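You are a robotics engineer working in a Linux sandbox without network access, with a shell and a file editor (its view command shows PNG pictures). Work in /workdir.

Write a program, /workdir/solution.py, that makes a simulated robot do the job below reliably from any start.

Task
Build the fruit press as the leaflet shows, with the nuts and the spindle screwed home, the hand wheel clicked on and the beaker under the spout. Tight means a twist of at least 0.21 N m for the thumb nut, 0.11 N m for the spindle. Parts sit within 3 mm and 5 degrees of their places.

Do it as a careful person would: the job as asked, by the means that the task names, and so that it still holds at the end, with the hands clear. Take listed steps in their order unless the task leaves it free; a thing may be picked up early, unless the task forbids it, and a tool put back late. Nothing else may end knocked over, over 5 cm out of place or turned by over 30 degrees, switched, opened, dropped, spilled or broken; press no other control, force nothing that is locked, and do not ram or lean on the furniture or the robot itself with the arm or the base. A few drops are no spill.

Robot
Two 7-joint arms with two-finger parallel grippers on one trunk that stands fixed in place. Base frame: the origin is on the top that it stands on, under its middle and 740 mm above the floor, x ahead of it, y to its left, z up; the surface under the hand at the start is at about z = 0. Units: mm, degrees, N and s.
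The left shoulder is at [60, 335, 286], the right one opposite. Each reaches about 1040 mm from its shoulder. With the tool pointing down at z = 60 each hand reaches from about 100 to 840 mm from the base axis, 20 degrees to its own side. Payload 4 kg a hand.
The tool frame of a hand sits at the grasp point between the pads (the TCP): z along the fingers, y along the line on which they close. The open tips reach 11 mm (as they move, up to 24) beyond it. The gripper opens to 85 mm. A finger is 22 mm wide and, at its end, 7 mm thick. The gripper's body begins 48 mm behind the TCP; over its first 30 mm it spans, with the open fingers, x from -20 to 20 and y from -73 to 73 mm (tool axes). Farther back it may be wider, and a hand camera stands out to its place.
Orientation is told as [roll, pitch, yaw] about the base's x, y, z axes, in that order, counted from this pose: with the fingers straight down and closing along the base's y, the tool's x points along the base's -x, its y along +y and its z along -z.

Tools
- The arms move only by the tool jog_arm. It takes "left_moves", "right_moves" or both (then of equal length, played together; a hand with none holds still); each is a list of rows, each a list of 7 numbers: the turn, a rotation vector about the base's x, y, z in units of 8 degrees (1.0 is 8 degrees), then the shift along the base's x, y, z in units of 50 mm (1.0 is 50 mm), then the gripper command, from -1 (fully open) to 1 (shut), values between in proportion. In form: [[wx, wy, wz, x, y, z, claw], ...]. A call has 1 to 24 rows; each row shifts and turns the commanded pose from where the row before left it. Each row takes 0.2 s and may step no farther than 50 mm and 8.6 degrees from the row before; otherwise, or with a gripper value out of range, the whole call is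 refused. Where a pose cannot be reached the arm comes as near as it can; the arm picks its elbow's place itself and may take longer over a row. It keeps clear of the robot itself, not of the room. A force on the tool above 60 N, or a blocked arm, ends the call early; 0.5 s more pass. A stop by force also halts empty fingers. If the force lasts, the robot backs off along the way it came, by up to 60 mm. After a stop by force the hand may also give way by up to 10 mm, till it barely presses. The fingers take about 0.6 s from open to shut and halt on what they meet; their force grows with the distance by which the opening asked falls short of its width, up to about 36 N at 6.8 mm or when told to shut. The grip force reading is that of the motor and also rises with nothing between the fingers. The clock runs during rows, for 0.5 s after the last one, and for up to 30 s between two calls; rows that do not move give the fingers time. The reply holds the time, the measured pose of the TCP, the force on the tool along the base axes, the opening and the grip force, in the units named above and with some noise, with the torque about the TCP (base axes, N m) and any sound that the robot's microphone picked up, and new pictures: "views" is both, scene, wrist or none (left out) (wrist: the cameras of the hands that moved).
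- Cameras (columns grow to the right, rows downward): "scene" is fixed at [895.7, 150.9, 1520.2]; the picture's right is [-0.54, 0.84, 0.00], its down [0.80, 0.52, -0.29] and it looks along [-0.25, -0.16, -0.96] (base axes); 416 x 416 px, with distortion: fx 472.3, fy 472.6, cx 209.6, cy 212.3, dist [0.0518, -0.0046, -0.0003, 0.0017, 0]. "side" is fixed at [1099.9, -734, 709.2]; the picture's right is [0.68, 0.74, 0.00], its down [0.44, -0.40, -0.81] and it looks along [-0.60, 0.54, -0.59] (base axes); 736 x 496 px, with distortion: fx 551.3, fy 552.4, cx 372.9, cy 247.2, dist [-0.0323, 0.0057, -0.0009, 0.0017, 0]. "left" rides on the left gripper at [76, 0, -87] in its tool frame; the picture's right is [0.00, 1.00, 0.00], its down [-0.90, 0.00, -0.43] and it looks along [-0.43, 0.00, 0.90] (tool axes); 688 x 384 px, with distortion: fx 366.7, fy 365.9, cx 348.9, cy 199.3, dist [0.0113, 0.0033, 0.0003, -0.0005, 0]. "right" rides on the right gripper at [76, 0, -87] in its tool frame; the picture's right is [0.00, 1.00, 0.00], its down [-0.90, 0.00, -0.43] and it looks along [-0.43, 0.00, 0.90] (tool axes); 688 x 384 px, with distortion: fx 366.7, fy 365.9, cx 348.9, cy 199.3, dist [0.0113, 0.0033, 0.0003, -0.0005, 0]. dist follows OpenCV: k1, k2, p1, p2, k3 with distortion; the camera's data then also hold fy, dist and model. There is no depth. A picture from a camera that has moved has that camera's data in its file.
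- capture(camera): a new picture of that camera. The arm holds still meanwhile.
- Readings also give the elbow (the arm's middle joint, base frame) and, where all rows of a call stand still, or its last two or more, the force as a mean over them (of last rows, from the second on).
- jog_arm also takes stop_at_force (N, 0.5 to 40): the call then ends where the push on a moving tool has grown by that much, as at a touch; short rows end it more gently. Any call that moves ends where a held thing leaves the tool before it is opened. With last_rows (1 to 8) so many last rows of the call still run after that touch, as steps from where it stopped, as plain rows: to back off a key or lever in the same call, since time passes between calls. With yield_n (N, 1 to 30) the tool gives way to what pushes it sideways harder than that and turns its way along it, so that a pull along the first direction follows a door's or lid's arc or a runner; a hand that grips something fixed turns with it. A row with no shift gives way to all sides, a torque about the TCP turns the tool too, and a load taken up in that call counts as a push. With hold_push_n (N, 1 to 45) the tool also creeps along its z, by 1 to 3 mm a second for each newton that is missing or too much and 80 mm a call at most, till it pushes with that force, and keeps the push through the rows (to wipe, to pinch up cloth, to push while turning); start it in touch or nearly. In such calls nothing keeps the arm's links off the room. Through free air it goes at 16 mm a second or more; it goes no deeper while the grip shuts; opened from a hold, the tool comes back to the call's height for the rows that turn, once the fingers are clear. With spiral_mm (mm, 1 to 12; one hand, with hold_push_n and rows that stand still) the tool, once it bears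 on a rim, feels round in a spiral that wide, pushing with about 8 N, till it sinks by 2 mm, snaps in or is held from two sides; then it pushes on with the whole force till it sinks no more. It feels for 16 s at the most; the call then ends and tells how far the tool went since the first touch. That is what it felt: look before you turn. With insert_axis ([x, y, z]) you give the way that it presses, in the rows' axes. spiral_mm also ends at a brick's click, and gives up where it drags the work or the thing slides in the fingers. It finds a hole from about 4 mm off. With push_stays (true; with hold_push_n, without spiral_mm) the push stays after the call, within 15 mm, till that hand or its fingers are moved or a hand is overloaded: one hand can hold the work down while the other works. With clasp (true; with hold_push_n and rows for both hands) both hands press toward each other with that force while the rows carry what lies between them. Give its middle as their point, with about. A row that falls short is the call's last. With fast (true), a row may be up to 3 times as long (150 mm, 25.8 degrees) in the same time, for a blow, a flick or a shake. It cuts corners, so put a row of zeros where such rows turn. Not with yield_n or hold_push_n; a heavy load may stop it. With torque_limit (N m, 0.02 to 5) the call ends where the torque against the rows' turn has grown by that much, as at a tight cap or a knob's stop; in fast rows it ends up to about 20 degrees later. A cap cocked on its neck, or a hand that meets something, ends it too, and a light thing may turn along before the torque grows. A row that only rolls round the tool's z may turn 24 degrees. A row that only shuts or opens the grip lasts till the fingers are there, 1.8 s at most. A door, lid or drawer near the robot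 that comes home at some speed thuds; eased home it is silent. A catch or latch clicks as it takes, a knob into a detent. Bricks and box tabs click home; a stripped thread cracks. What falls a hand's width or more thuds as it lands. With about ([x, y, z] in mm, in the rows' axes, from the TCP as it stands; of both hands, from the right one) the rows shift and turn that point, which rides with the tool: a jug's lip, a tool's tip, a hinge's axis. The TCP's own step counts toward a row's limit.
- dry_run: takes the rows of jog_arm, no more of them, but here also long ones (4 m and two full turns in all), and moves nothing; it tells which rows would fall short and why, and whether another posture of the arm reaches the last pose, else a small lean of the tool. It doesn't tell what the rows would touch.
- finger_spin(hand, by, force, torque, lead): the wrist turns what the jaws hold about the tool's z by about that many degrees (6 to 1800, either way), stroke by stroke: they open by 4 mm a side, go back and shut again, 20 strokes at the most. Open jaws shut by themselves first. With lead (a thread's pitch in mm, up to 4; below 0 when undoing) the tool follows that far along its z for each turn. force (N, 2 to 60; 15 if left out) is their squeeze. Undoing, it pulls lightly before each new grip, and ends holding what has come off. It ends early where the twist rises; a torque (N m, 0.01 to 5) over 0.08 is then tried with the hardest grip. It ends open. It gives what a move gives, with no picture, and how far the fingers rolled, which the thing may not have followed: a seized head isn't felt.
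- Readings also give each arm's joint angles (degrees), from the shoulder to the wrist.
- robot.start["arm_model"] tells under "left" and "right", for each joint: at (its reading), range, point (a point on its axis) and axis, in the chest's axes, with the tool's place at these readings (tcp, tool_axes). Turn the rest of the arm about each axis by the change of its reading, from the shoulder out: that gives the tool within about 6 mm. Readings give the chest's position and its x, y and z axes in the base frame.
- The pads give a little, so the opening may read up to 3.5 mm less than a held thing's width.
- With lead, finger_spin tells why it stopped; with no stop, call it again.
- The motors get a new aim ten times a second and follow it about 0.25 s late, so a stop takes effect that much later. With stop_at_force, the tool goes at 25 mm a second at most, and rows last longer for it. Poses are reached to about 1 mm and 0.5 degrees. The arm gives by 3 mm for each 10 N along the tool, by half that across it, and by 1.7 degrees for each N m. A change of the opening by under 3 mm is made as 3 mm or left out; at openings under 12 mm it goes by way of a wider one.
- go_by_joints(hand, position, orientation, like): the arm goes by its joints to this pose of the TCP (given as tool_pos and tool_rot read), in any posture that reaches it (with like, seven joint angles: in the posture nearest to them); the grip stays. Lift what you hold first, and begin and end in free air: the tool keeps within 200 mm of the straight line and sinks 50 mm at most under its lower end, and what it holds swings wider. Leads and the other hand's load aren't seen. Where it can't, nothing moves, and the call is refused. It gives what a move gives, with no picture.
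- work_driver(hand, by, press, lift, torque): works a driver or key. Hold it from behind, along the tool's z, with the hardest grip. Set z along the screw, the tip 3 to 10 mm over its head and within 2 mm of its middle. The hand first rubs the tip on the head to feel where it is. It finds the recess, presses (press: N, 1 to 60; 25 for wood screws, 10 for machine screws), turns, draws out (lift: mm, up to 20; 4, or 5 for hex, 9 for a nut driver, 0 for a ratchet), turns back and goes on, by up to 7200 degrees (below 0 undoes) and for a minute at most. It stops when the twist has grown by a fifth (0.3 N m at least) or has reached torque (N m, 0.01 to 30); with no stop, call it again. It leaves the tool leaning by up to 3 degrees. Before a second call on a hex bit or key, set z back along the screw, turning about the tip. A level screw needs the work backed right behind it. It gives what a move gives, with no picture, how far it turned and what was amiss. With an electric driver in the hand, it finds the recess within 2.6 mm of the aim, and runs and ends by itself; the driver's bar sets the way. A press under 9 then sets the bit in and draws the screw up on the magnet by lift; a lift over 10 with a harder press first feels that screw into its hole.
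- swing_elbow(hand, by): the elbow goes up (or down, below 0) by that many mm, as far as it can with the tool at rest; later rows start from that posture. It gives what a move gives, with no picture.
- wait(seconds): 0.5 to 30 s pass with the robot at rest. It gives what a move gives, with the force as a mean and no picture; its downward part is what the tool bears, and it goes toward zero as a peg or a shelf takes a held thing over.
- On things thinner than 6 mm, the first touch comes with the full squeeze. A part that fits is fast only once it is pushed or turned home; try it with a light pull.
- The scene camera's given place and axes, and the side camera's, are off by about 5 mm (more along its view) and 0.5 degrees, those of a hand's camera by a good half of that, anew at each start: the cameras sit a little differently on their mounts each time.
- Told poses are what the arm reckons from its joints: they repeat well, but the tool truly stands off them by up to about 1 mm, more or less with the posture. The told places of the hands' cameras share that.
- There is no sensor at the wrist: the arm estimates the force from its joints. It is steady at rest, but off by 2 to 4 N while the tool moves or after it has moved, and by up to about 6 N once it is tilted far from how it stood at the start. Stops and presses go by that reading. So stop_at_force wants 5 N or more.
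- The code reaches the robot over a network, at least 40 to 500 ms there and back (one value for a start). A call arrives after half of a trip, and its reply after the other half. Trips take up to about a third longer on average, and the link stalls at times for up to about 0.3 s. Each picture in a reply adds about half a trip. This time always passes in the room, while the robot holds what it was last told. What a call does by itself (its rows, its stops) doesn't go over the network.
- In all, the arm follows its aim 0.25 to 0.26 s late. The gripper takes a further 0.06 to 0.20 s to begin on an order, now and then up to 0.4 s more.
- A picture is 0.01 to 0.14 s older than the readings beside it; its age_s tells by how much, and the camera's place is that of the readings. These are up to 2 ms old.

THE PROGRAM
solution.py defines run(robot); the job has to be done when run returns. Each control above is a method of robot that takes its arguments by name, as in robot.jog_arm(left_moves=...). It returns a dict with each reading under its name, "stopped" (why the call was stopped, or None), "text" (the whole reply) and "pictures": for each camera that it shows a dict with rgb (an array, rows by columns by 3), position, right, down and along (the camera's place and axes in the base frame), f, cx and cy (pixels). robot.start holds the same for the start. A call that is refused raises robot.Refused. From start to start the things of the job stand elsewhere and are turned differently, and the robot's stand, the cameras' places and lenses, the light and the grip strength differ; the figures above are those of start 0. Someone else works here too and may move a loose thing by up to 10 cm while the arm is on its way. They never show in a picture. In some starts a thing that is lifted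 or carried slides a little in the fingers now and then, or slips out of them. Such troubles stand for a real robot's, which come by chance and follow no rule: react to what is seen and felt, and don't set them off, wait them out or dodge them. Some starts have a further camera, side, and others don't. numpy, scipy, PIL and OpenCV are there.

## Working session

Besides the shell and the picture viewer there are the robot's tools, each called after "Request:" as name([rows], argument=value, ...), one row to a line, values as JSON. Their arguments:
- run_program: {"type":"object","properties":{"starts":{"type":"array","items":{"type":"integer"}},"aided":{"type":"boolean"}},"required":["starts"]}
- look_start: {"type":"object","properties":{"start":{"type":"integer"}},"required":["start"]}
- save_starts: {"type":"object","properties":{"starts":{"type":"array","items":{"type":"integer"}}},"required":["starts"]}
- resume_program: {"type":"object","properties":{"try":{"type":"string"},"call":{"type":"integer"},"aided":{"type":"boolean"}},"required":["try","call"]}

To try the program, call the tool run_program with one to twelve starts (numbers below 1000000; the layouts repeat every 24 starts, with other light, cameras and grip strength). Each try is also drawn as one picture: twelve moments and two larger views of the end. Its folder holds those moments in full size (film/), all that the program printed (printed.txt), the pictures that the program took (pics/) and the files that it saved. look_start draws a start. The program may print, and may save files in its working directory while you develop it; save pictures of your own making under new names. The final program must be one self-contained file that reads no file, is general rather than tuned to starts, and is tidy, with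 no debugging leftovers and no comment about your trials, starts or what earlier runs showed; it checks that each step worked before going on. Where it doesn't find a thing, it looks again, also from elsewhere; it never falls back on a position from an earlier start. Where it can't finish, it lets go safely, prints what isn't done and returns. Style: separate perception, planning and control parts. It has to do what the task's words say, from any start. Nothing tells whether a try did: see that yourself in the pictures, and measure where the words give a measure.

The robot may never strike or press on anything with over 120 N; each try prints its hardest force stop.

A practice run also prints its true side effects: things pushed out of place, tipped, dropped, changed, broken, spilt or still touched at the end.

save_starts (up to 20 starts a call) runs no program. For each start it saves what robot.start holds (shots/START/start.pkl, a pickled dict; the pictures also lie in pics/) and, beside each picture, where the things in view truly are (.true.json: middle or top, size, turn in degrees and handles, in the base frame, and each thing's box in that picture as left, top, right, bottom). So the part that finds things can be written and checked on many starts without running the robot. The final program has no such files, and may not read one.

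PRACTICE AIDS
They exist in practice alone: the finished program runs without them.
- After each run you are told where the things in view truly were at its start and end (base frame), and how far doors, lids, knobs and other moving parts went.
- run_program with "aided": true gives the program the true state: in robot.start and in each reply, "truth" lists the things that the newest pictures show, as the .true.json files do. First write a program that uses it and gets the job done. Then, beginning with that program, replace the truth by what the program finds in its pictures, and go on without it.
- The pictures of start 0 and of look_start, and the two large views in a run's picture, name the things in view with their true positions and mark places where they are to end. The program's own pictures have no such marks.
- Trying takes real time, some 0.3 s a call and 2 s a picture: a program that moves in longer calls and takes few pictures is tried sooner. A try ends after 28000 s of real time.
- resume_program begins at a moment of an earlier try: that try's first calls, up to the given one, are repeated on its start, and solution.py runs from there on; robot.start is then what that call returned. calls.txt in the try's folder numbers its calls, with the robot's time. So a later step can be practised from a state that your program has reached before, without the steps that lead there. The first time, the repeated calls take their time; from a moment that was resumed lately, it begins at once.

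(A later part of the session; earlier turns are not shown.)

```bash
cd /workdir/dev; cat src/10_geometry.py src/20_kit.py
```

```text
"""Builds the fruit press that the leaflet shows.

The file has six parts: geometry, the kit, perception, planning, control and the job.
Lengths are in mm, angles in degrees and forces in N. A pose is a 4 x 4 matrix.
"""
from collections import Counter, defaultdict
from contextlib import suppress
from dataclasses import dataclass, replace
from functools import cached_property, lru_cache
from itertools import islice, product, takewhile

import cv2
import numpy as np
from scipy.ndimage import gaussian_filter
from scipy.optimize import least_squares
from scipy.spatial import ConvexHull, cKDTree
from scipy.spatial.transform import Rotation


# ======================================================================================
# Geometry
# ======================================================================================

inverse = np.linalg.inv
norm = np.linalg.norm
UP, DOWN = np.array([0.0, 0.0, 1.0]), np.array([0.0, 0.0, -1.0])


def shift(x=0.0, y=0.0, z=0.0):
    pose = np.eye(4)
    pose[:3, 3] = x, y, z
    return pose


def turn(x=0.0, y=0.0, z=0.0):
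    """The pose that turns by a rotation vector."""
    pose = np.eye(4)
    pose[:3, :3] = Rotation.from_rotvec([x, y, z], degrees=True).as_matrix()
    return pose


def nudge(amounts):
    """The pose made of three shifts and a rotation vector."""
    return shift(*amounts[:3]) @ turn(*amounts[3:])


def moved(pose, points):
    return np.asarray(points) @ pose[:3, :3].T + pose[:3, 3]


def step_between(start, end):
    """The shift and the rotation vector, in the outer axes, that lead from one pose to another."""
    rotation = Rotation.from_matrix(end[:3, :3] @ start[:3, :3].T)
    return end[:3, 3] - start[:3, 3], rotation.as_rotvec(degrees=True)


def blend(start, end, share):
    offset, rotation = step_between(start, end)
    pose = turn(*rotation * share) @ start
    pose[:3, 3] = start[:3, 3] + offset * share
    return pose


def bearing(vector):
    return np.degrees(np.arctan2(vector[1], vector[0]))


def heading(pose):
    return bearing(pose[:3, 0])


def angle_between(a, b):
    return np.degrees(np.arctan2(norm(np.cross(a, b)), np.dot(a, b)))


def wrapped(angle, period=360.0):
    return (angle + period / 2) % period - period / 2


def unit(vectors):
    return vectors / np.maximum(norm(vectors, axis=-1, keepdims=True), 1e-9)


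def ramp(values, zero, one):
    return np.clip((values - zero) / (one - zero), 0.0, 1.0)


def disc(radius, x=0.0, y=0.0, sides=24):
    angles = (np.arange(sides) + 0.5) * 2 * np.pi / sides
    corner = radius * 3 / (2 + np.cos(np.pi / sides))
    return np.c_[x + corner * np.cos(angles), y + corner * np.sin(angles)]


def oblong(x0, x1, y0, y1):
    return np.array([[x0, y0], [x1, y0], [x1, y1], [x0, y1]], float)


def spun(outline, angle):
    return outline @ turn(z=angle)[:2, :2].T


def along_lines(starts, ends, step, short=0.0):
    """Evenly spaced points on straight lines, with the direction and the length each stands for.

    A short line is taken for a piece of an arc and gets its middle only.
    """
    lengths = norm(ends - starts, axis=1)
    counts = np.where(lengths > max(short, step), np.round(lengths / step), 1).astype(int)
    line = np.repeat(np.arange(len(starts)), counts)
    share = np.concatenate([(np.arange(n) + 0.5) / n for n in counts])
    spans = (ends - starts)[line]
    return starts[line] + spans * share[:, None], unit(spans), (lengths / counts)[line]


class Solid:
    """A convex body lofted through (outline, height) levels, less the holes cut into it."""

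    def __init__(self, material, *levels, holes=()):
        self.material = material
        self.holes = holes
        self.rings = np.array([np.c_[outline, np.full(len(outline), z)] for outline, z in levels])
        corners = self.rings.reshape(-1, 3)
        planes = np.unique(ConvexHull(corners).equations.round(5), axis=0)
        self.normals, self.offsets = planes[:, :3], planes[:, 3]
        self.middle = (corners.min(0) + corners.max(0)) / 2
        self.radius = norm(corners - self.middle, axis=1).max()

    def distance(self, points):
        """About how far points lie outside the body; negative inside."""
        distance = (points @ self.normals.T + self.offsets).max(1)
        for hole in self.holes:
            sides = np.abs(hole.normals[:, 2]) < 0.99
            heights = hole.rings[:, 0, 2]
            within = (points[:, 2] > heights.min() - 1e-3) & (points[:, 2] < heights.max() + 1e-3)
            room = -(points @ hole.normals[sides].T + hole.offsets[sides]).max(1)
            distance = np.where(within, np.maximum(distance, room), distance)
        return distance

    def _span(self, origin, directions):
        rates = directions @ self.normals.T
        rates[np.abs(rates) < 1e-9] = 1e-9
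        depths = -(self.normals @ origin + self.offsets) / rates
        entries, exits = np.where(rates < 0, depths, -np.inf), np.where(rates > 0, depths, np.inf)
        return (entries.max(1), exits.min(1),
                self.normals[entries.argmax(1)], self.normals[exits.argmin(1)])

    def cast(self, origin, directions):
        """How far along each ray the body begins (infinite for a miss), and its normal there."""
        depth, end, normal, _ = self._span(origin, directions)
        for hole in self.holes:
            enter, leave, _, wall = hole._span(origin, directions)
            through = (enter < depth + 1e-2) & (leave > depth)
            depth = np.where(through, leave, depth)
            normal = np.where(through[:, None], -wall, normal)
        return np.where((depth < end - 1e-2) & (depth > 0), depth, np.inf), normal

    def lines(self):
        """Starts and ends of the edges of the body and of its holes."""
        starts = [self.rings.reshape(-1, 3), self.rings[:-1].reshape(-1, 3)]
        ends = [np.roll(self.rings, -1, axis=1).reshape(-1, 3), self.rings[1:].reshape(-1, 3)]
        for hole in self.holes:
            first, last = hole.lines()
            starts.append(first)
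            ends.append(last)
        return np.vstack(starts), np.vstack(ends)

    def skin(self, step):
        """Points all over the surface."""
        rings = [along_lines(ring, np.roll(ring, -1, axis=0), step)[0] for ring in self.rings]
        for lower, upper in zip(self.rings, self.rings[1:]):
            count = int(np.ceil((upper[0, 2] - lower[0, 2]) / step))
            for share in np.arange(1, count) / count:
                ring = lower + (upper - lower) * share
                rings.append(along_lines(ring, np.roll(ring, -1, axis=0), step)[0])
        for ring in self.rings[[0, -1]]:
            xs, ys = (np.arange(low + step / 2, high, step)
                      for low, high in zip(ring.min(0)[:2], ring.max(0)[:2]))
            rings.append(np.array([[x, y, ring[0, 2]] for x in xs for y in ys]).reshape(-1, 3))
        points = np.vstack(rings + [hole.skin(step) for hole in self.holes])
        return points[np.abs(self.distance(points)) < 0.01]


def prism(material, outline, bottom, top, holes=()):
    return Solid(material, (outline, bottom), (outline, top), holes=holes)


def bore(outline, bottom, top):
    return prism(None, outline, bottom, top)


class Shape:
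    """The solids that make up one rigid thing."""

    def __init__(self, *solids):
        self.solids = solids

    def distance(self, points):
        return np.min([solid.distance(points) for solid in self.solids], axis=0)

    @cached_property
    def edges(self):
        starts, ends = (np.vstack(part) for part in zip(*(s.lines() for s in self.solids)))
        return along_lines(starts, ends, 2.5, 8.6)

    @cached_property
    def skin(self):
        points = np.vstack([solid.skin(4.0) for solid in self.solids])
        return points[self.distance(points) > -0.01]

    @cached_property
    def corners(self):
        points = np.vstack([solid.rings.reshape(-1, 3) for solid in self.solids])
        return points[ConvexHull(points).vertices]

    @cached_property
    def middle(self):
        return (self.corners.min(0) + self.corners.max(0)) / 2

    @cached_property
    def size(self):
        return np.ptp(self.corners, axis=0)

    @cached_property
    def radius(self):
        return norm(self.corners - self.middle, axis=1).max()

    def normals(self, points):
        return unit(np.transpose([self.distance(points + step) - self.distance(points - step) for step in np.eye(3) / 2]))

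    def lying(self, tilt):
        """The pose in which it touches the table, tilted about its y, with its middle over the origin."""
        pose = turn(y=tilt) @ shift(*-self.middle)
        return shift(z=-moved(pose, self.corners)[:, 2].min()) @ pose

    def flipped(self, pose, axis):
        return pose @ shift(*self.middle) @ turn(*180 * np.eye(3)[axis]) @ shift(*-self.middle)

    def unlike(self, pose, other):
        """How far its surface at one pose stands out of its body at another."""
        return self.distance(moved(inverse(other) @ pose, self.skin[::5])).max()


@dataclass(eq=False)
class Thing:
    name: str
    shape: Shape
    pose: np.ndarray
    host: "Thing" = None    # what it stands in, if it is not on the table
    lift: float = 30.0      # how far it has to go straight up to be free
    built: "Seat" = None    # the leaflet's place for it, once it sits there
    lost: bool = False
    sought: bool = False    # since it was lost

    @property
    def tilt(self):
        return angle_between(self.pose[:3, 2], UP)

    @property
    def fallen(self):
        return self.tilt > 6

    @property
    def middle(self):
        return moved(self.pose, self.shape.middle)

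    @property
    def skin(self):
        return moved(self.pose, self.shape.skin)

    def distance(self, points):
        return self.shape.distance(moved(inverse(self.pose), points))

    def at(self, pose):
        return replace(self, pose=pose)


def frame_of(host):
    return host.pose if host else np.eye(4)


def carried(motion, things):
    return [thing.at(motion @ thing.pose) for thing in things]
# ======================================================================================
# The kit: the shapes of the parts and of the hand, and where the leaflet puts each part.
# A part's frame lies in the middle of its underside, z up. The base's x points to the spout.
# ======================================================================================

PLATE_TOP, SLOT_RADIUS, TENON = 90.0, 51.0, 14.0
ROD_OFFSET, ROD_TOP, STUD_TOP, BEAM_TOP = 102.0, 215.0, 246.0, 235.0
TONGUE_TOP = 12.0


def base_shape():
    slots = [bore(spun(oblong(45.3, 56.7, -12.7, 12.7), 45 * k), 88.5, 89.5) for k in range(8)]
    solids = [
        prism("enamel", oblong(-69.9, 69.9, -119.7, 119.7), 3, 8.5),
        prism("enamel", oblong(69.9, 137.8, -35.7, 35.7), 3, 8.5),
        prism("enamel", disc(78.1, sides=48), 68, 88, [bore(disc(74, sides=48), 76, 88)]),
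        prism("enamel", oblong(76, 101, -11, 11), 66, 82, [bore(oblong(70, 101, -7, 7), 74, 82)]),
        prism("enamel", disc(64.2, sides=48), 74, 88.5),
        prism("steel", disc(64.2, sides=48), 88.5, 89.5, slots),
    ]
    for y in (-ROD_OFFSET, ROD_OFFSET):
        post = oblong(-17, 17, y - 13.4, y + 13.4)
        solids += [
            Solid("enamel", (oblong(-55.5, 55.5, y - 13.4, y + 13.4), 8.5), (post, 52)),
            prism("enamel", post, 52, 87),
            prism("enamel", oblong(-14, 14, 0.8 * y - 8, 0.8 * y + 8), 60, 78),
            prism("steel", disc(7.95, 0, y), 87, ROD_TOP - 0.5),
            prism("steel", disc(3.9, 0, y, 16), ROD_TOP - 0.5, STUD_TOP - 2),
        ]
    return Shape(*solids)


def stave_shape():
    """A stave's round face looks along its x."""
    def section(radius):
        ys = np.linspace(-15.8, 15.8, 7)
        return np.vstack([np.c_[np.sqrt(radius ** 2 - ys ** 2) - SLOT_RADIUS, ys], [[-8.1, 15.8], [-8.1, -15.8]]])
    return Shape(prism("wood", oblong(-5, 5, -11.8, 11.8), 0, TENON),
                 prism("wood", section(58.9), TENON, 34), prism("wood", section(55.9), 34, 78),
                 Solid("wood", (section(52.9), 78), (section(52.9), 99.8), (section(51), 101.8)))


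def hoop_shape(material, inner, outer, height):
    ring = prism(material, disc(outer, sides=48), 0, height, [bore(disc(inner, sides=48), 0, height)])
    lug = oblong(outer - 1, outer + 20.4, -5.6, 5.6)
    return Shape(ring, *(prism(material, spun(lug, angle), 0.5, 14.7) for angle in (0, 180)))


def knob(material, radius, bottom, top, bevel, x=0.0, y=0.0, sides=24):
    """A round body with a bevelled upper rim."""
    return Solid(material, *((disc(r, x, y, sides), z) for r, z in
                             ((radius, bottom), (radius, top - bevel), (radius - bevel, top))))


def wheel_shape():
    lobes = [knob("black", 10.9, 18.8, 29, 2.4, *spun(np.array([17.9, 0]), 60 * k), 18) for k in range(6)]
    return Shape(prism("black", disc(12), 0, 18.8), knob("black", 25.4, 18.8, 29, 2.4), *lobes)


BASE = base_shape()
STAVE = stave_shape()
BLACK_HOOP = hoop_shape("black", 56.9, 61.3, 15.2)
BRASS_HOOP = hoop_shape("brass", 54.1, 58.2, 15.9)
PLUNGER = Shape(knob("wood", 41.8, 0, 14.6, 2, sides=36), prism("wood", disc(13), 14.6, 94.5),
                knob("steel", 13.7, 94.5, 102, 1.2))
BEAM = Shape(prism("red", oblong(-15.8, 15.8, -116.7, 116.7), 0.3, 19.7,
                   [bore(disc(8.3), 0.3, 19.7)] + [bore(disc(4.4, 0, y, 16), 0.3, 19.7) for y in (-102, 102)]))
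NUT = Shape(prism("brass", disc(8.5), 0, 13.6), knob("brass", 14.55, 13.6, 24, 1.6))
SPINDLE = Shape(prism("steel", disc(7.3), 0.5, 43), knob("steel", 13.85, 43, 69.2, 1.2),
                knob("steel", 5, 69.2, 83.3, 1.5, sides=16))
WHEEL = wheel_shape()
BEAKER = Shape(Solid("brass", (disc(20.5), 0), (disc(23.7), 47.3),
                     holes=[Solid(None, (disc(19), 3), (disc(21.9), 47.3))]))
RACK = Shape(prism("pale", oblong(-45, 45, -105, 105), 0, 19,
                   [bore(oblong(x - 6, x + 6, -105, 105), 6, 19) for x in (-28, 28)]))
BLOCK = Shape(prism("pale", oblong(-30, 30, -30, 30), 0, 47.3, [bore(disc(8.5), 4.3, 47.3)]))
LEAFLET = Shape(Solid("paper", (oblong(-4, 0, -211, 211), 4.5), (oblong(-153.5, -149.5, -211, 211), 263)),
                prism("paper", oblong(-193, -4, -211, 211), 0, 4))
SHOULDERS = {"left": (60, 335), "right": (60, -335)}
ROBOT = Shape(prism("robot", disc(55), 0, 45), prism("robot", disc(48), 45, 150), prism("robot", disc(28, -5), 150, 900),
              *(prism("robot", disc(58, *place), 0, 350) for place in SHOULDERS.values()))


def tip_reach(opening):
    """How far the finger tips reach beyond the tool's frame."""
    return 24.5 - 13.5 * (opening / 85) ** 2


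@lru_cache(maxsize=None)
def hand_shape(opening):
    """The gripper with its camera and wrist, in the tool's frame."""
    half, tip = opening / 2, tip_reach(opening)
    solids = [
        prism("hand", oblong(-20, 20, -42, 42), -100, -48),
        prism("hand", disc(38, sides=12), -150, -100),
        prism("hand", oblong(-55, -20, -17, 17), -120, -80),
        prism("hand", oblong(-45, 88, -50, 50), -215, -150),
        prism("hand", disc(48, sides=12), -350, -215),
        prism("camera", oblong(30, 96, -45, 45), -150, -79),
    ]
    for side in (-1, 1):
        def across(x, inner, outer):
            return oblong(-x, x, *sorted([side * inner, side * outer]))
        knuckle = max(62.0, half + 31)
        solids += [
            Solid("hand", (across(11, half, half + 13), tip - 38), (across(11, half, half + 7), tip)),
            Solid("hand", (across(20, 12, knuckle), -66), (across(20, half + 2, half + 33), tip - 46),
                  (across(14, half + 6, half + 15), tip - 32)),
            Solid("hand", (across(20, 12, 42), -82), (across(20, 12, knuckle), -66)),
        ]
    return Shape(*solids)


FINGERS_DOWN = np.diag([1.0, -1.0, -1.0, 1.0])
CAMERA_IN_TOOL = shift(76, 0, -86) @ turn(y=-25.5) @ turn(z=90)


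@dataclass(frozen=True, eq=False)
class Grasp:
    tool: np.ndarray        # the tool's pose in the part's frame
    point: tuple            # where the pads press, in the part's frame
    width: float
    spare: float            # how much wider the fingers stand before and after
    cost: float
    play: tuple             # how far the part may lie off, in the six freedoms of the tool
    back: np.ndarray        # the way by which the hand comes and goes, in the part's frame


def grasps(point, bearings, width, bite, spare, leans=(0,), cost=0.0, play=(1.5, 0.4, 2.5, 0.3, 0.6, 0.0), back=UP):
    """Grasps from above with the tips reaching `bite` past a point, leaning about the closing line."""
    return [Grasp(shift(*point) @ turn(z=angle) @ turn(y=lean) @ FINGERS_DOWN @ shift(z=bite - tip_reach(width)),
                  point, width, spare, cost + abs(lean) / 15, play, unit(back))
            for angle, lean in product(bearings, leans)]


def both_ways(*leans):
    return (0, *leans, *(-lean for lean in leans))


@dataclass(frozen=True)
class Handle:
    """A straight stretch of a part by which it can be pinched however it lies."""
    start: tuple
    end: tuple
    width: float
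    across: tuple = None    # the line on which the fingers close; None if the stretch is round


def shaft(bottom, top, width):
    return Handle((0, 0, bottom), (0, 0, top), width)


@dataclass(frozen=True, eq=False)
class Kind:
    shape: Shape
    period: float           # the turn after which it looks the same; 0 if it is round
    grasps: list = ()       # by which it is brought to its place
    handles: list = ()
    tilts: tuple = (0,)     # the turns about its y under which it lies still on the table
    topples: tuple = ()     # further tilts at which it may be let go, each with the one that it falls to
    look: float = 70.0      # how far back from the grasp the hand looks at it
    reversible: bool = False    # whether it is the same upside down


def hoop_kind(shape, wall, thickness):
    lug = wall + thickness / 2
    rim = [turn(z=angle)[:3, 0] for angle in (45, 90, 135, 225, 270, 315)]
    return Kind(shape, 180, grasps((-lug - 14.7, 0, 10), (0,), 12, 6, 14, (-6, -12), play=(2, 0.4, 3, 0.5, 4, 0.6)),
                [Handle((side * (lug + 4), 0, 7.6), (side * (lug + 20), 0, 7.6), 12, (0, 1, 0)) for side in (-1, 1)]
                + [Handle(out * wall + UP, out * wall + 14 * UP, thickness, out) for out in rim],
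                look=130, reversible=True)


STAVE_PLAY = 4, 0.4, 2.5, 0.4, 4, 0.6
KINDS = {
    "base": Kind(BASE, 360),
    "rack": Kind(RACK, 360),
    "block": Kind(BLOCK, 90),
    "stave": Kind(STAVE, 360, grasps((-3, 0, 92), (90, -90), 10, 10, 10, both_ways(6, 12, 16), 0, STAVE_PLAY)
                  + grasps((-3.5, 0, 91), (0, 180), 32, 9, 7, both_ways(10, 20, 30, 38), 1, STAVE_PLAY),
                  [Handle((-2, 0, 18), (-4, 0, 99), 32, (0, 1, 0)), Handle((-3.1, 0, 80), (-3.1, 0, 99), 10, (1, 0, 0)),
                   Handle((-1.6, 0, 36), (-1.6, 0, 76), 13, (1, 0, 0))], (94, -90), look=65),
    "black hoop": hoop_kind(BLACK_HOOP, 59.1, 4.4),
    "brass hoop": hoop_kind(BRASS_HOOP, 56.2, 4.1),
    "plunger": Kind(PLUNGER, 0, grasps((0, 0, 88), (0,), 26, 10, 12, both_ways(10, 20, 30)),
                    [shaft(25, 100, 26)], (0, 108)),
    "beam": Kind(BEAM, 180, grasps((0, 0, 12), (90,), 32, 6, 14, both_ways(8, 16, 24), play=(3, 0.4, 2.5, 0.3, 2, 0.5)),
                 [Handle((0, -70, 10), (0, 70, 10), 32, (1, 0, 0))]
                 + [Handle((x, -70, 10), (x, 70, 10), 19.5, (0, 0, 1)) for x in (-11, 11)],
                 topples=((45, 0), (-45, 0)), look=150, reversible=True),
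    "nut": Kind(NUT, 0, grasps((0, 0, 18), (0,), 29.5, 12, 12), [shaft(14, 23, 29.5)], (0, 66, 90, 180)),
    "spindle": Kind(SPINDLE, 0, grasps((0, 0, 56), (0,), 28, 8, 12), [shaft(44, 68, 28), shaft(70, 82, 10)], (83, 90)),
    "wheel": Kind(WHEEL, 60, grasps((0, 0, 22), (0,), 57.5, 13, 14, play=(1.5, 0.4, 2.5, 0.3, 0.6, 2)),
                  [shaft(19, 27.5, 57.5), shaft(0.5, 18, 24)], (0, 48, 180), ((78, 48),)),
    "beaker": Kind(BEAKER, 0, grasps((4, 0, 37), (0,), 45, 10, 12, (13, 17, 21, 25), back=(0.7, 0, 1)),
                   [shaft(12, 42, 44)], (0, 86, 180)),
}


@dataclass(frozen=True, eq=False)
class Seat:
    name: str               # of the part that belongs there
    pose: np.ndarray        # in the frame of its host
    entry: float            # how far above the seat the part first meets its host
    hover: float            # and how far above it the part is checked before it goes down
    period: float = 0.0     # the turn after which it takes the part as well, if that is not the part's own
    aside: float = 0.0      # from how far along the host's x it is slid in
    pitch: float = 0.0      # of its thread
    thread: float = 0.0     # the length that is screwed in
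    torque: float = 0.0     # asked for at the end, in N m
    clicks: bool = False


HOLDERS = {"rack": [Seat("stave", shift(x, y, 6), 13, 32, 180) for x in (-28, 28) for y in (-78, -26, 26, 78)],
           "block": [Seat("spindle", shift(z=4.3), 43, 55)]}
STEPS = [
    *(Seat("stave", turn(z=45 * k) @ shift(SLOT_RADIUS, 0, PLATE_TOP - TENON), TENON, 114)
      for k in (6, 2, 0, 4, 1, 7, 3, 5)),
    Seat("black hoop", shift(z=110), 70, 100),
    Seat("brass hoop", shift(z=154), 26, 55),
    Seat("plunger", shift(z=PLATE_TOP), 90, 115),
    Seat("beam", shift(z=ROD_TOP), 31, 65),
    *(Seat("nut", shift(0, y, BEAM_TOP), 11, 45, pitch=1.25, thread=7.5, torque=0.7)
      for y in (-ROD_OFFSET, ROD_OFFSET)),
    Seat("spindle", shift(z=BEAM_TOP - 43), 43, 75, pitch=1.5, thread=9, torque=0.4),
    Seat("wheel", shift(z=BEAM_TOP + 26) @ turn(z=30), 15, 60, clicks=True),
    Seat("beaker", shift(107, 0, TONGUE_TOP), 0, 25, aside=24),
]
```

```bash
cd /workdir/dev; cat lg.sh sh.sh; cat lib.py | head -120; ls /workdir /workdir/runs | head -50; ls /workdir/runs/018_start96 /workdir/runs/018_start96/film
```

```text
#!/bin/bash
# lg.sh RUN from to : log lines between calls
f=$(ls -d /workdir/runs/$1* | head -1)/log.txt
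awk -v a=$2 -v b=$3 '/^[0-9]+ /{n=$1} n>=a&&n<=b' $f | tr -d "'" | sed 's/, /,/g; s/  */ /g; s/\[ /[/g; s/{views: wrist}/LOOK/; s/stop_at_force: /f/' | cut -c1-${4:-200}
#!/bin/bash
./lg.sh $1 $2 $3 ${4:-140} | grep -a "^##\|^====\|TRUE\|LOSE\|DROP\|STOP\|held thing\|reach\|hunt#" | grep -av "## touched\|## find" | sed 's/ J [-0-9 ]*$//; s/ cpu [0-9]*//; s/Trying again,as/T:/'
import glob,json,pickle,sys,time,re,os
import builtins
for _f in sorted(glob.glob('/workdir/dev/src/[0-9]*.py')): exec(compile(open(_f).read(),_f,'exec'))
np.set_printoptions(suppress=True,precision=2,linewidth=170)
def picture(f):
    f=f[:-4] if f.endswith('.png') else f
    p=json.load(open(f+'.json')); p['rgb']=cv2.imread(f+'.png')[...,::-1].copy(); return p
def load(f,mount=np.eye(4),opening=85):
    v=View(picture(f),mount)
    if 'left' in f or 'right' in f: v.hand=Thing('hand',hand_shape(opening),v.told@inverse(CAMERA_IN_TOOL))
    return v
def truth(folder):
    T={}
    for f in glob.glob(folder+'/000_*.true.json'):
        d=json.load(open(f)); d=d if isinstance(d,list) else d.get('things',d)
        for t in d: T[(t['name'],tuple(t['centre']))]=t
    return list(T.values())
def wire(v,things,scale=2,box=None):
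    """picture with the outlines that ray casting predicts"""
    h,w=v.rgb.shape[:2]; x0,y0,x1,y1=box or (0,0,w,h)
    U,V=np.meshgrid(np.arange(x0*scale,x1*scale),np.arange(y0*scale,y1*scale))
    px=np.c_[(U.ravel()+.5)/scale-.5,(V.ravel()+.5)/scale-.5]
    out=[v.cast(things,px[i:i+100000]) for i in range(0,len(px),100000)]
    d,n,m=(np.concatenate(x) for x in zip(*out)); d=d.reshape(U.shape); n=n.reshape(*U.shape,3); m=m.reshape(U.shape)
    e=np.zeros(U.shape,bool)
    e[:,1:]|=(m[:,1:]!=m[:,:-1])|((n[:,1:]*n[:,:-1]).sum(2)<.88)|(np.abs(d[:,1:]-d[:,:-1])>5)
    e[1:]|=(m[1:]!=m[:-1])|((n[1:]*n[:-1]).sum(2)<.88)|(np.abs(d[1:]-d[:-1])>5)
    im=cv2.resize(v.rgb[y0:y1,x0:x1,::-1],None,fx=scale,fy=scale,interpolation=cv2.INTER_CUBIC).clip(0,255).astype(np.uint8)
    im[e&((U+V)%4<2)]=(0,255,0)
    return im
def hcat(ims):
    h=max(i.shape[0] for i in ims)
    return np.hstack([np.pad(i,((0,h-i.shape[0]),(0,4),(0,0))) for i in ims])
def vcat(ims):
    w=max(i.shape[1] for i in ims)
    return np.vstack([np.pad(i,((0,4),(0,w-i.shape[1]),(0,0))) for i in ims])
M21=nudge([-0.06,3.4,3.26,0.09,-0.25,0.11])
P21=shift(504,252.07)@turn(z=9.5)
def truth_things(items):
    out=[]
    for t in items:
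        n,(x,y,z),a=t['name'],t['centre'],t.get('yaw',0) or 0
        if n=='fruit press base': out.append(Thing('base',BASE,shift(x,y)@turn(z=a-90)@shift(-28.5)))
        elif n=='stave': out.append(Thing('stave',STAVE,shift(x,y,z-51)@turn(z=a+90)))
        elif n=='cross beam': out.append(Thing('beam',BEAM,shift(x,y,z-10)@turn(z=a+90)))
        elif n=='black hoop': out.append(Thing(n,BLACK_HOOP,shift(x,y,z-8)@turn(z=a-90)))
        elif n=='brass hoop': out.append(Thing(n,BRASS_HOOP,shift(x,y,z-8)@turn(z=a-90)))
        elif n=='plunger': out.append(Thing(n,PLUNGER,shift(x,y,z-51)))
        elif n=='thumb nut': out.append(Thing('nut',NUT,shift(x,y,z-12)))
        elif n=='juice beaker': out.append(Thing('beaker',BEAKER,shift(x,y,z-24)))
    st=[t for t in out if t.name=='stave']
    if len(st)==8:
        c=np.mean([t.pose[:3,3] for t in st],0); out.append(Thing('rack',RACK,shift(c[0],c[1])@turn(z=heading(st[0].pose))))
    return out
def dots(o,scale=2,box=None,im=None):
    v=o.view; h,w=v.rgb.shape[:2]
    if im is None: im=cv2.resize(v.rgb[...,::-1],None,fx=scale,fy=scale,interpolation=cv2.INTER_CUBIC).clip(0,255).astype(np.uint8)
    if len(o.points):
        off,tr=o.matches(np.zeros(len(o.points)),.8)
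        for p,t in zip(o.pixels,tr/o.weights.clip(1e-6)):
            cv2.circle(im,tuple(int(round(x)) for x in (p+.5)*scale-.5),1,(0,255,0) if t>.4 else (255,0,255),-1)
    if box=='auto' and len(o.points):
        a=np.maximum(o.pixels.min(0)-15,0)*scale; b=(o.pixels.max(0)+15)*scale; im=im[int(a[1]):int(b[1]),int(a[0]):int(b[0])]
    return im
def pstr(T): return '(%.2f %.2f %.2f | %.2f %.2f %.2f)'%(*T[:3,3],*Rotation.from_matrix(T[:3,:3]).as_euler('xyz',degrees=True))
from scipy.spatial import cKDTree
def dimfit(make,p0,views,poses,others=None,sig=(1,1,1,.2,.2,.3),psig=3,rounds=4,first=(4,4,1,0,0,3),show=True):
    """fits the dimensions p0 (dict) of make(p) with a loose pose per view"""
    names=list(p0); p=np.array([p0[k] for k in names],float); start=p.copy()
    mk=lambda p: make(type('P',(),dict(zip(names,p))))
    lines=lambda sh:[np.vstack(x) for x in zip(*(s.lines() for s in sh.solids))]
    poses=[P.copy() for P in poses]; others=others or [[]]*len(views); sig=np.array(sig,float)
    sh=mk(p)
    if first is not None:
        for i,v in enumerate(views): poses[i]=fit([v],[Thing('x',sh,poses[i])],others[i],poses[i]@shift(*sh.middle),first).motion@poses[i]
    pri=np.zeros((len(views),6))
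    for rd in range(rounds):
        sh=mk(p); S,E=lines(sh); L=norm(E-S,axis=1); cnt=np.where(L>8.6,np.round(L/2.5),1).astype(int)
        line=np.repeat(np.arange(len(S)),cnt); share=np.concatenate([(np.arange(n)+.5)/n for n in cnt])[:,None]
        pts=S[line]*(1-share)+E[line]*share; tree=cKDTree(pts); D=[]
        for k in range(len(p)):
            q=p.copy(); q[k]+=.01; S2,E2=lines(mk(q)); D.append(((S2[line]*(1-share)+E2[line]*share)-pts)/.01)
        D=np.array(D); n=len(p)+6*len(views); J=[]; O=[]
        for i,v in enumerate(views):
            o=Outline(v,[Thing('x',sh,poses[i])],others[i],8); fr=poses[i]@shift(*sh.middle); r=o.rates(fr)
            idx=tree.query(moved(inverse(poses[i]),o.points))[1]
            j=np.zeros((len(idx),n)); j[:,:len(p)]=np.einsum('knd,nd->nk',D[:,idx],r[:,:3]); j[:,len(p)+6*i:len(p)+6*i+6]=r*sig
            J.append(j); O.append(o)
        x=np.zeros(n)
        for blur in ((3,2.5,2,1.5) if rd==0 else (2,1.5,1.2,1)) if rd<2 else (1.2,1,.8,.8):
            A=np.diag(np.r_[np.full(len(p),1/psig**2),np.ones(n-len(p))]); b=np.r_[(start-p)/psig**2,-pri.ravel()]; sup=0;ext=0
            for o,j in zip(O,J):
                off,t=o.matches(j@x,blur); A=A+j.T@(j*t[:,None]); b=b+j.T@(off*t); sup+=t.sum(); ext+=o.weights.sum()
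            x=np.linalg.solve(A,b)
        p=p+x[:len(p)]; d=x[len(p):].reshape(-1,6); pri+=d
        for i in range(len(views)):
            poses[i]=poses[i]@shift(*sh.middle)@nudge(d[i]*sig)@shift(*-sh.middle)
    sd=np.sqrt(np.diag(np.linalg.inv(A)))
    print('support %.2f'%(sup/ext),' '.join('%s=%.2f(%.2f)'%z for z in zip(names,p,sd)))
    if show:
        for P in poses: print('  ',pstr(P))
    return mk(p),poses
class Run:
    def __init__(s,name):
        s.dir=glob.glob(f'/workdir/runs/{name}*')[0]; d=pickle.load(open(s.dir+'/dump.pkl','rb')); s.records=d['records']; s.states=d['states']
        s.files=sorted(glob.glob(s.dir+'/pics/*[te].json')); s.files=[f for f in s.files if 'true' not in f]
        s.pos=np.array([json.load(open(f))['position'] for f in s.files]); s.mount=None; s.shots='/workdir/shots/%d/pics'%(int(s.dir.split('start')[-1])%24)
        s.views={v[0]:v for r in s.records for v in r['views']}
    def file(s,n): return s.files[norm(s.pos-s.views[n][1][:3,3],axis=1).argmin()][:-5]
    def view(s,n):
        _,told,pose,hand=s.views[n]; f=s.file(n); v=View(picture(f)); v.rgb*=s.gain(f.split('_')[-1]); v.pose=pose if s.mount is None else told@s.mount; v.number=n
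        if hand: v.hand=Thing('hand',hand_shape(round(hand[1])),hand[0])
        return v
    def gain(s,cam):
        G=s.__dict__.setdefault('gains',{})
        if cam not in G:
            c=Camera()
            for f in sorted(glob.glob(s.dir+f'/pics/*_{cam}.png'))[:6]: c.view(picture(f))
            G[cam]=np.exp(-np.median(c.casts,0)).astype(np.float32) if c.casts and not os.environ.get('NOWB') else 1
        return G[cam]
/workdir:
dev
pics
runs
shots
solution.py
start0
tmp
tools_a.py
tools_b.py
tools_c.py
tools_d.py
tools_e.py

/workdir/runs:
003_start21
004_start21
005_start21
006_start1
006_start2
006_start21
006_start4
007_start21
007_start3
008_start3
009_start3
010_start3
011_start3
012_start3
013_start24
013_start25
013_start26
013_start28
013_start29
013_start30
013_start31
013_start32
014_start24
014_start28
014_start33
014_start34
014_start35
014_start36
014_start37
014_start38
014_start39
014_start40
014_start41
014_start42
015_start48
/workdir/runs/018_start96:
calls.txt
dump.pkl
film
film.png
log.txt
pics
printed.txt
solution.py

/workdir/runs/018_start96/film:
00_0s.png
01_83s.png
02_109s.png
03_172s.png
04_248s.png
05_351s.png
06_438s.png
07_628s.png
08_900s.png
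09_1231s.png
10_1395s.png
11_1553s.png
```

```bash
cd /workdir/dev; ./lg.sh 018_start96 0 305 200 | grep -av "fit#" | grep -a "^==\|^##\|go_\|swi" | head -120; ./lg.sh 018_start96 0 14 200 | grep -av "fit#"; ./lg.sh 018_start96 285 305 200 | grep -av "fit#"
```

```text
## find base 0.86 [385. -93.]
## find leaflet 0.71 [-232. -380.]
==== step 0 stave SEARCH rack False at call 7 cpu 20
## find rack 0.63 [703. -220.]
## find beam 0.91 [270. 265.]
## find black hoop 0.53 [225. 34.]
## find brass hoop 0.86 [512. -269.]
## find plunger 0.74 [580. -402.]
## find block 0.63 [90. 101.]
## find beaker 0.89 [460. 72.]
## find wheel 0.78 [177. 220.]
## find nut 0.87 [304. 130.]
## find nut 0.85 [382. 135.]
==== step 0 stave TRANSFER at call 12 cpu 78
## PLAN stave right 2.71 32 1.67 base
## grip stave 31.5
## touched True 0.4
## seated stave True [-0.5 -0.2 -0.4] [-0.2 -0.1 -0.1]
==== step 1 stave TRANSFER at call 40 cpu 97
## PLAN stave right 2.44 32 1.0 base
## grip stave 31.5
## touched True 0.5
## seated stave True [0. 0. -0.1] [0.1 0.2 0.2]
==== step 2 stave TRANSFER at call 57 cpu 103
## PLAN stave right 0.76 10 0.0 base
## grip stave 10.0
## touched False -0.5
## seated stave True [0.1 -0.1 -0.4] [-0.1 -0.1 0. ]
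==== step 3 stave TRANSFER at call 74 cpu 107
## PLAN stave right 2.47 10 0.0 base
## grip stave 10.0
## touched True 0.4
## seated stave True [0.2 -0.2 -0.7] [-0.3 -0.3 0.4]
==== step 4 stave TRANSFER at call 92 cpu 113
## PLAN stave right 0.18 10 0.0 base
## grip stave 10.0
## touched True -0.0
## seated stave True [0.2 -0.2 0.1] [0.2 -0.1 0. ]
==== step 5 stave TRANSFER at call 109 cpu 117
## PLAN stave right 0.81 10 0.0 base
## grip stave 10.0
## touched True 2.2
## pushed 2.2
## seated stave True [-0.6 -0. 0.3] [-0.1 -0.3 0.1]
==== step 6 stave TRANSFER at call 127 cpu 122
## PLAN stave right 1.19 10 0.4 base
## grip stave 10.0
## touched False -0.1
## seated stave True [-0.4 -0.1 -0.6] [0. 0. 0.]
==== step 7 stave TRANSFER at call 143 cpu 129
## PLAN stave right 1.15 10 0.4 base
## grip stave 10.0
## touched False -0.4
## seated stave True [0.4 0.1 0.2] [-0.1 0.5 0.3]
==== step 8 black hoop TRANSFER at call 159 cpu 136
## PLAN black hoop left 1.59 12 0.4 base
## grip black hoop 12.0
## touched False -0.6
## seated black hoop True [-0.1 -0.5 0.1] [-0.4 -0. 1.3]
==== step 9 brass hoop TRANSFER at call 189 cpu 149
## PLAN brass hoop right 3.92 12 0.4 base
## Trying again,as the brass hoop is not where it should be.
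==== step 9 brass hoop SEARCH brass hoop False at call 194 cpu 151
## hunt brass hoop 214 [474. -315. 7.] 0
==== step 9 brass hoop TRANSFER at call 202 cpu 178
## PLAN brass hoop right 5.18 12 0.4 base
## grip brass hoop 12.0
## touched False -0.1
## seated brass hoop True [0.9 0.3 -0.2] [0.8 -1.8 0.4]
==== step 10 plunger TRANSFER at call 220 cpu 183
## PLAN plunger right 0.25 26 0.0 base
## grip plunger 26.5
## touched True -0.0
## seated plunger True [0.2 0.3 0.8] [0.1 -0. -0. ]
==== step 11 beam TRANSFER at call 237 cpu 189
## PLAN beam right 0.76 32 0.0 base
## grip beam 32.0
## touched True 1.6
## pushed 1.6
## seated beam True [0.6 -0.8 2.9] [-1.6 -0.3 0.3]
==== step 12 nut TRANSFER at call 255 cpu 195
## PLAN nut right 0.0 29.5 0.0 base
## grip nut 29.5
## touched False -0.0
## seated nut True [-0.5 -0.2 0.3] [-0.1 -0.5 -0. ]
==== step 13 nut TRANSFER at call 279 cpu 202
## PLAN nut right 0.27 29.5 0.0 base
## grip nut 29.5
## touched False -0.4
## seated nut True [-0.3 0.5 0.3] [0.3 -0.1 0. ]
==== step 14 spindle TRANSFER at call 300 cpu 206
## PLAN spindle left 1.81 28 0.0 base
wall 15:28:10 cameras [scene,right,left,side]
1 t2 l jog5 p[436.2,143.6,400.4] r[0.0,0.0,-0.1] F[0.0,-1.4,1.2] w85.2 J 4 17 -33 72 9 94 145
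2 t7 l jog24 p[391.1,578.9,379.8] r[0.2,-0.2,177.5] F[3.8,-0.8,0.6] w85.2 J -30 14 10 77 -2 90 42
3 t8 l jog1 p[390.8,585.0,378.8] r[0.2,-0.2,180.0] F[3.2,-3.4,0.9] w85.2 J -30 14 10 77 -2 89 40
4 t10 r jog4 p[476.7,-260.3,400.8] r[0.0,-0.1,-0.1] F[0.2,2.2,-0.3] w85.2 J -25 22 -55 70 18 96 154
5 t16 r jog24 p[391.1,-580.6,379.3] r[-0.2,0.0,-177.3] F[-0.1,3.0,-1.7] w85.2 J -46 15 -12 77 3 89 37
6 t17 r jog1 p[389.4,-585.1,379.0] r[-0.1,0.0,-179.9] F[-0.2,1.7,-0.6] w85.2 J -46 15 -12 76 3 89 35
7 capture {camera: scene}
## find base 0.86 [385. -93.]
## find leaflet 0.71 [-232. -380.]
==== step 0 stave SEARCH rack False at call 7 cpu 20
8 t40 r jog13 p[614.3,-166.1,439.9] r[9.7,13.0,-136.0] F[0.4,0.7,1.1] w85.2 J 4 29 -31 49 21 90 16
9 t41 r jog1 LOOK p[614.1,-166.9,439.9] r[9.7,13.1,-136.1] F[0.7,0.8,1.0] w85.2 J 4 29 -31 49 21 90 16
10 t45 r jog13 p[389.2,-585.5,380.0] r[-0.4,0.1,179.9] F[-0.8,3.4,0.5] w85.2 J -48 15 -14 76 3 90 35
11 t48 l jog12 p[396.4,139.9,418.8] r[-0.1,0.1,177.9] F[-0.2,-1.1,1.4] w85.2 J 15 11 -18 74 4 95 -31
12 t49 l jog1 LOOK p[396.7,139.9,418.7] r[-0.1,0.1,178.0] F[-0.1,-1.4,1.5] w85.2 J 15 11 -18 74 4 95 -31
## find rack 0.63 [703. -220.]
## find beam 0.91 [270. 265.]
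## find black hoop 0.53 [225. 34.]
## find brass hoop 0.86 [512. -269.]
## find plunger 0.74 [580. -402.]
## find block 0.63 [90. 101.]
## find beaker 0.89 [460. 72.]
## find wheel 0.78 [177. 220.]
## find nut 0.87 [304. 130.]
## find nut 0.85 [382. 135.]
==== step 0 stave TRANSFER at call 12 cpu 78
13 t83 l jog12 p[390.3,585.5,380.1] r[0.2,0.2,179.9] F[2.7,-4.3,0.7] w85.2 J -30 14 12 77 -3 89 41
14 t87 r jog15 p[454.3,-41.3,464.7] r[0.5,8.0,-143.5] F[-0.1,1.6,1.8] w85.2 J 15 24 -41 52 19 100 -11
285 t1029 r jog1 p[304.8,127.8,29.2] r[0.3,0.0,-120.0] F[-0.8,-0.1,1.5] w29.5 J 65 47 5 91 -5 42 2
## grip nut 29.5
286 t1031 r jog6 {f20} p[304.7,127.8,59.3] r[0.3,0.0,-119.9] F[-1.1,0.3,-1.5] w29.5 J 65 44 6 90 -5 46 2
287 t1037 r jog24 p[307.0,65.5,308.8] r[0.2,-0.2,-126.6] F[-0.2,1.6,0.8] w29.5 J 63 22 8 79 -3 80 -2
288 t1039 r jog5 p[310.8,-26.7,308.7] r[0.1,-0.1,-136.2] F[-0.5,2.6,0.3] w29.5 J 59 12 11 92 -2 76 -4
289 t1040 r jog1 LOOK p[310.4,-26.7,309.1] r[0.1,0.0,-136.1] F[-0.3,2.8,0.3] w29.5 J 59 12 11 92 -2 76 -4
290 t1044 r jog6 p[311.2,-26.2,280.8] r[0.1,-0.1,-136.1] F[-1.9,0.8,1.4] w29.5 J 58 13 10 96 -2 71 -4
291 t1046 r jog6 {f7} p[310.8,-26.0,271.9] r[0.5,-0.1,-136.6] F[-2.2,1.2,5.2] w29.5 J 59 14 10 97 -2 69 -5
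## touched False -0.4
292 t1080 r fin0 {by: 480,lead: np.float64(1.25),torque: 0.3} p[311.1,-25.9,270.9] r[0.2,0.5,103.7] F[0.1,1.5,0.0] w44.5 fingers rolled: 480.0 | strokes: 4 J 57 14 8 97 -2 69 -125
293 t1081 r jog1 p[311.3,-26.5,270.0] r[0.0,-0.2,103.7] F[0.1,0.7,0.6] w44.5 J 56 14 8 98 -2 68 -124
294 t1154 r fin0 {by: 1800,lead: np.float64(1.25),torque: 0.3} p[311.2,-26.2,266.7] r[0.1,0.0,73.9] F[0.7,0.7,1.1] w44.5 fingers rolled: 930.0 | strokes: 6 J 54 14 5 98 -2 68 -155
295 t1231 r fin0 {by: 1800,lead: np.float64(1.25),torque: 0.3} p[311.2,-26.0,265.0] r[0.1,0.1,-96.5] F[-0.6,1.3,1.5] w44.5 the twist at the wrist rose to the torque asked for fingers rolled: 758.0 | s
296 t1238 r fin0 {by: 40,lead: np.float64(1.25),torque: 0.7} p[311.3,-25.7,264.9] r[-0.1,0.1,-136.5] F[-2.1,0.8,0.0] w44.5 fingers rolled: 40.0 | strokes: 1 J 34 16 -21 98 6 68 -13
297 t1239 r jog1 p[311.3,-25.7,264.9] r[-0.1,0.1,-136.5] F[-1.7,0.8,0.0] w41.2 J 34 16 -21 98 6 68 -13
298 t1241 r jog5 p[310.7,-26.2,300.0] r[-0.1,0.2,-136.5] F[0.3,0.1,-0.5] w41.2 J 34 14 -21 93 5 74 -12
299 t1242 r jog4 p[311.2,-27.2,334.1] r[-0.1,0.2,-136.5] F[-2.4,1.8,0.4] w41.2 J 33 13 -21 88 5 80 -12
300 t1244 r jog1 LOOK p[311.2,-27.2,333.6] r[-0.1,0.1,-136.5] F[-2.3,1.9,0.4] w41.2 J 33 13 -21 88 5 80 -12
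## seated nut True [-0.3 0.5 0.3] [0.3 -0.1 0. ]
==== step 14 spindle TRANSFER at call 300 cpu 206
301 t1248 r jog15 p[389.7,-584.9,380.0] r[-0.1,-0.2,-179.9] F[-0.7,1.7,1.4] w41.2 J -21 14 24 77 -6 90 44
## PLAN spindle left 1.81 28 0.0 base
302 t1253 l jog16 p[89.9,101.4,144.9] r[-0.2,-0.3,109.5] F[2.3,-1.6,1.7] w60.5 J -33 -32 -86 136 -40 55 44
303 t1254 l jog1 LOOK p[90.6,100.6,144.9] r[0.0,-0.1,109.6] F[2.0,-0.9,1.9] w60.5 J -33 -32 -86 136 -40 54 45
304 t1256 l jog4 p[88.9,97.9,121.3] r[0.0,-0.2,110.1] F[3.2,0.2,2.0] w40.5 J -39 -34 -93 138 -45 51 48
305 t1257 l jog1 LOOK p[88.9,97.9,121.5] r[0.0,-0.2,110.1] F[2.8,0.1,2.3] w40.5 J -39 -34 -93 138 -45 51 48
```

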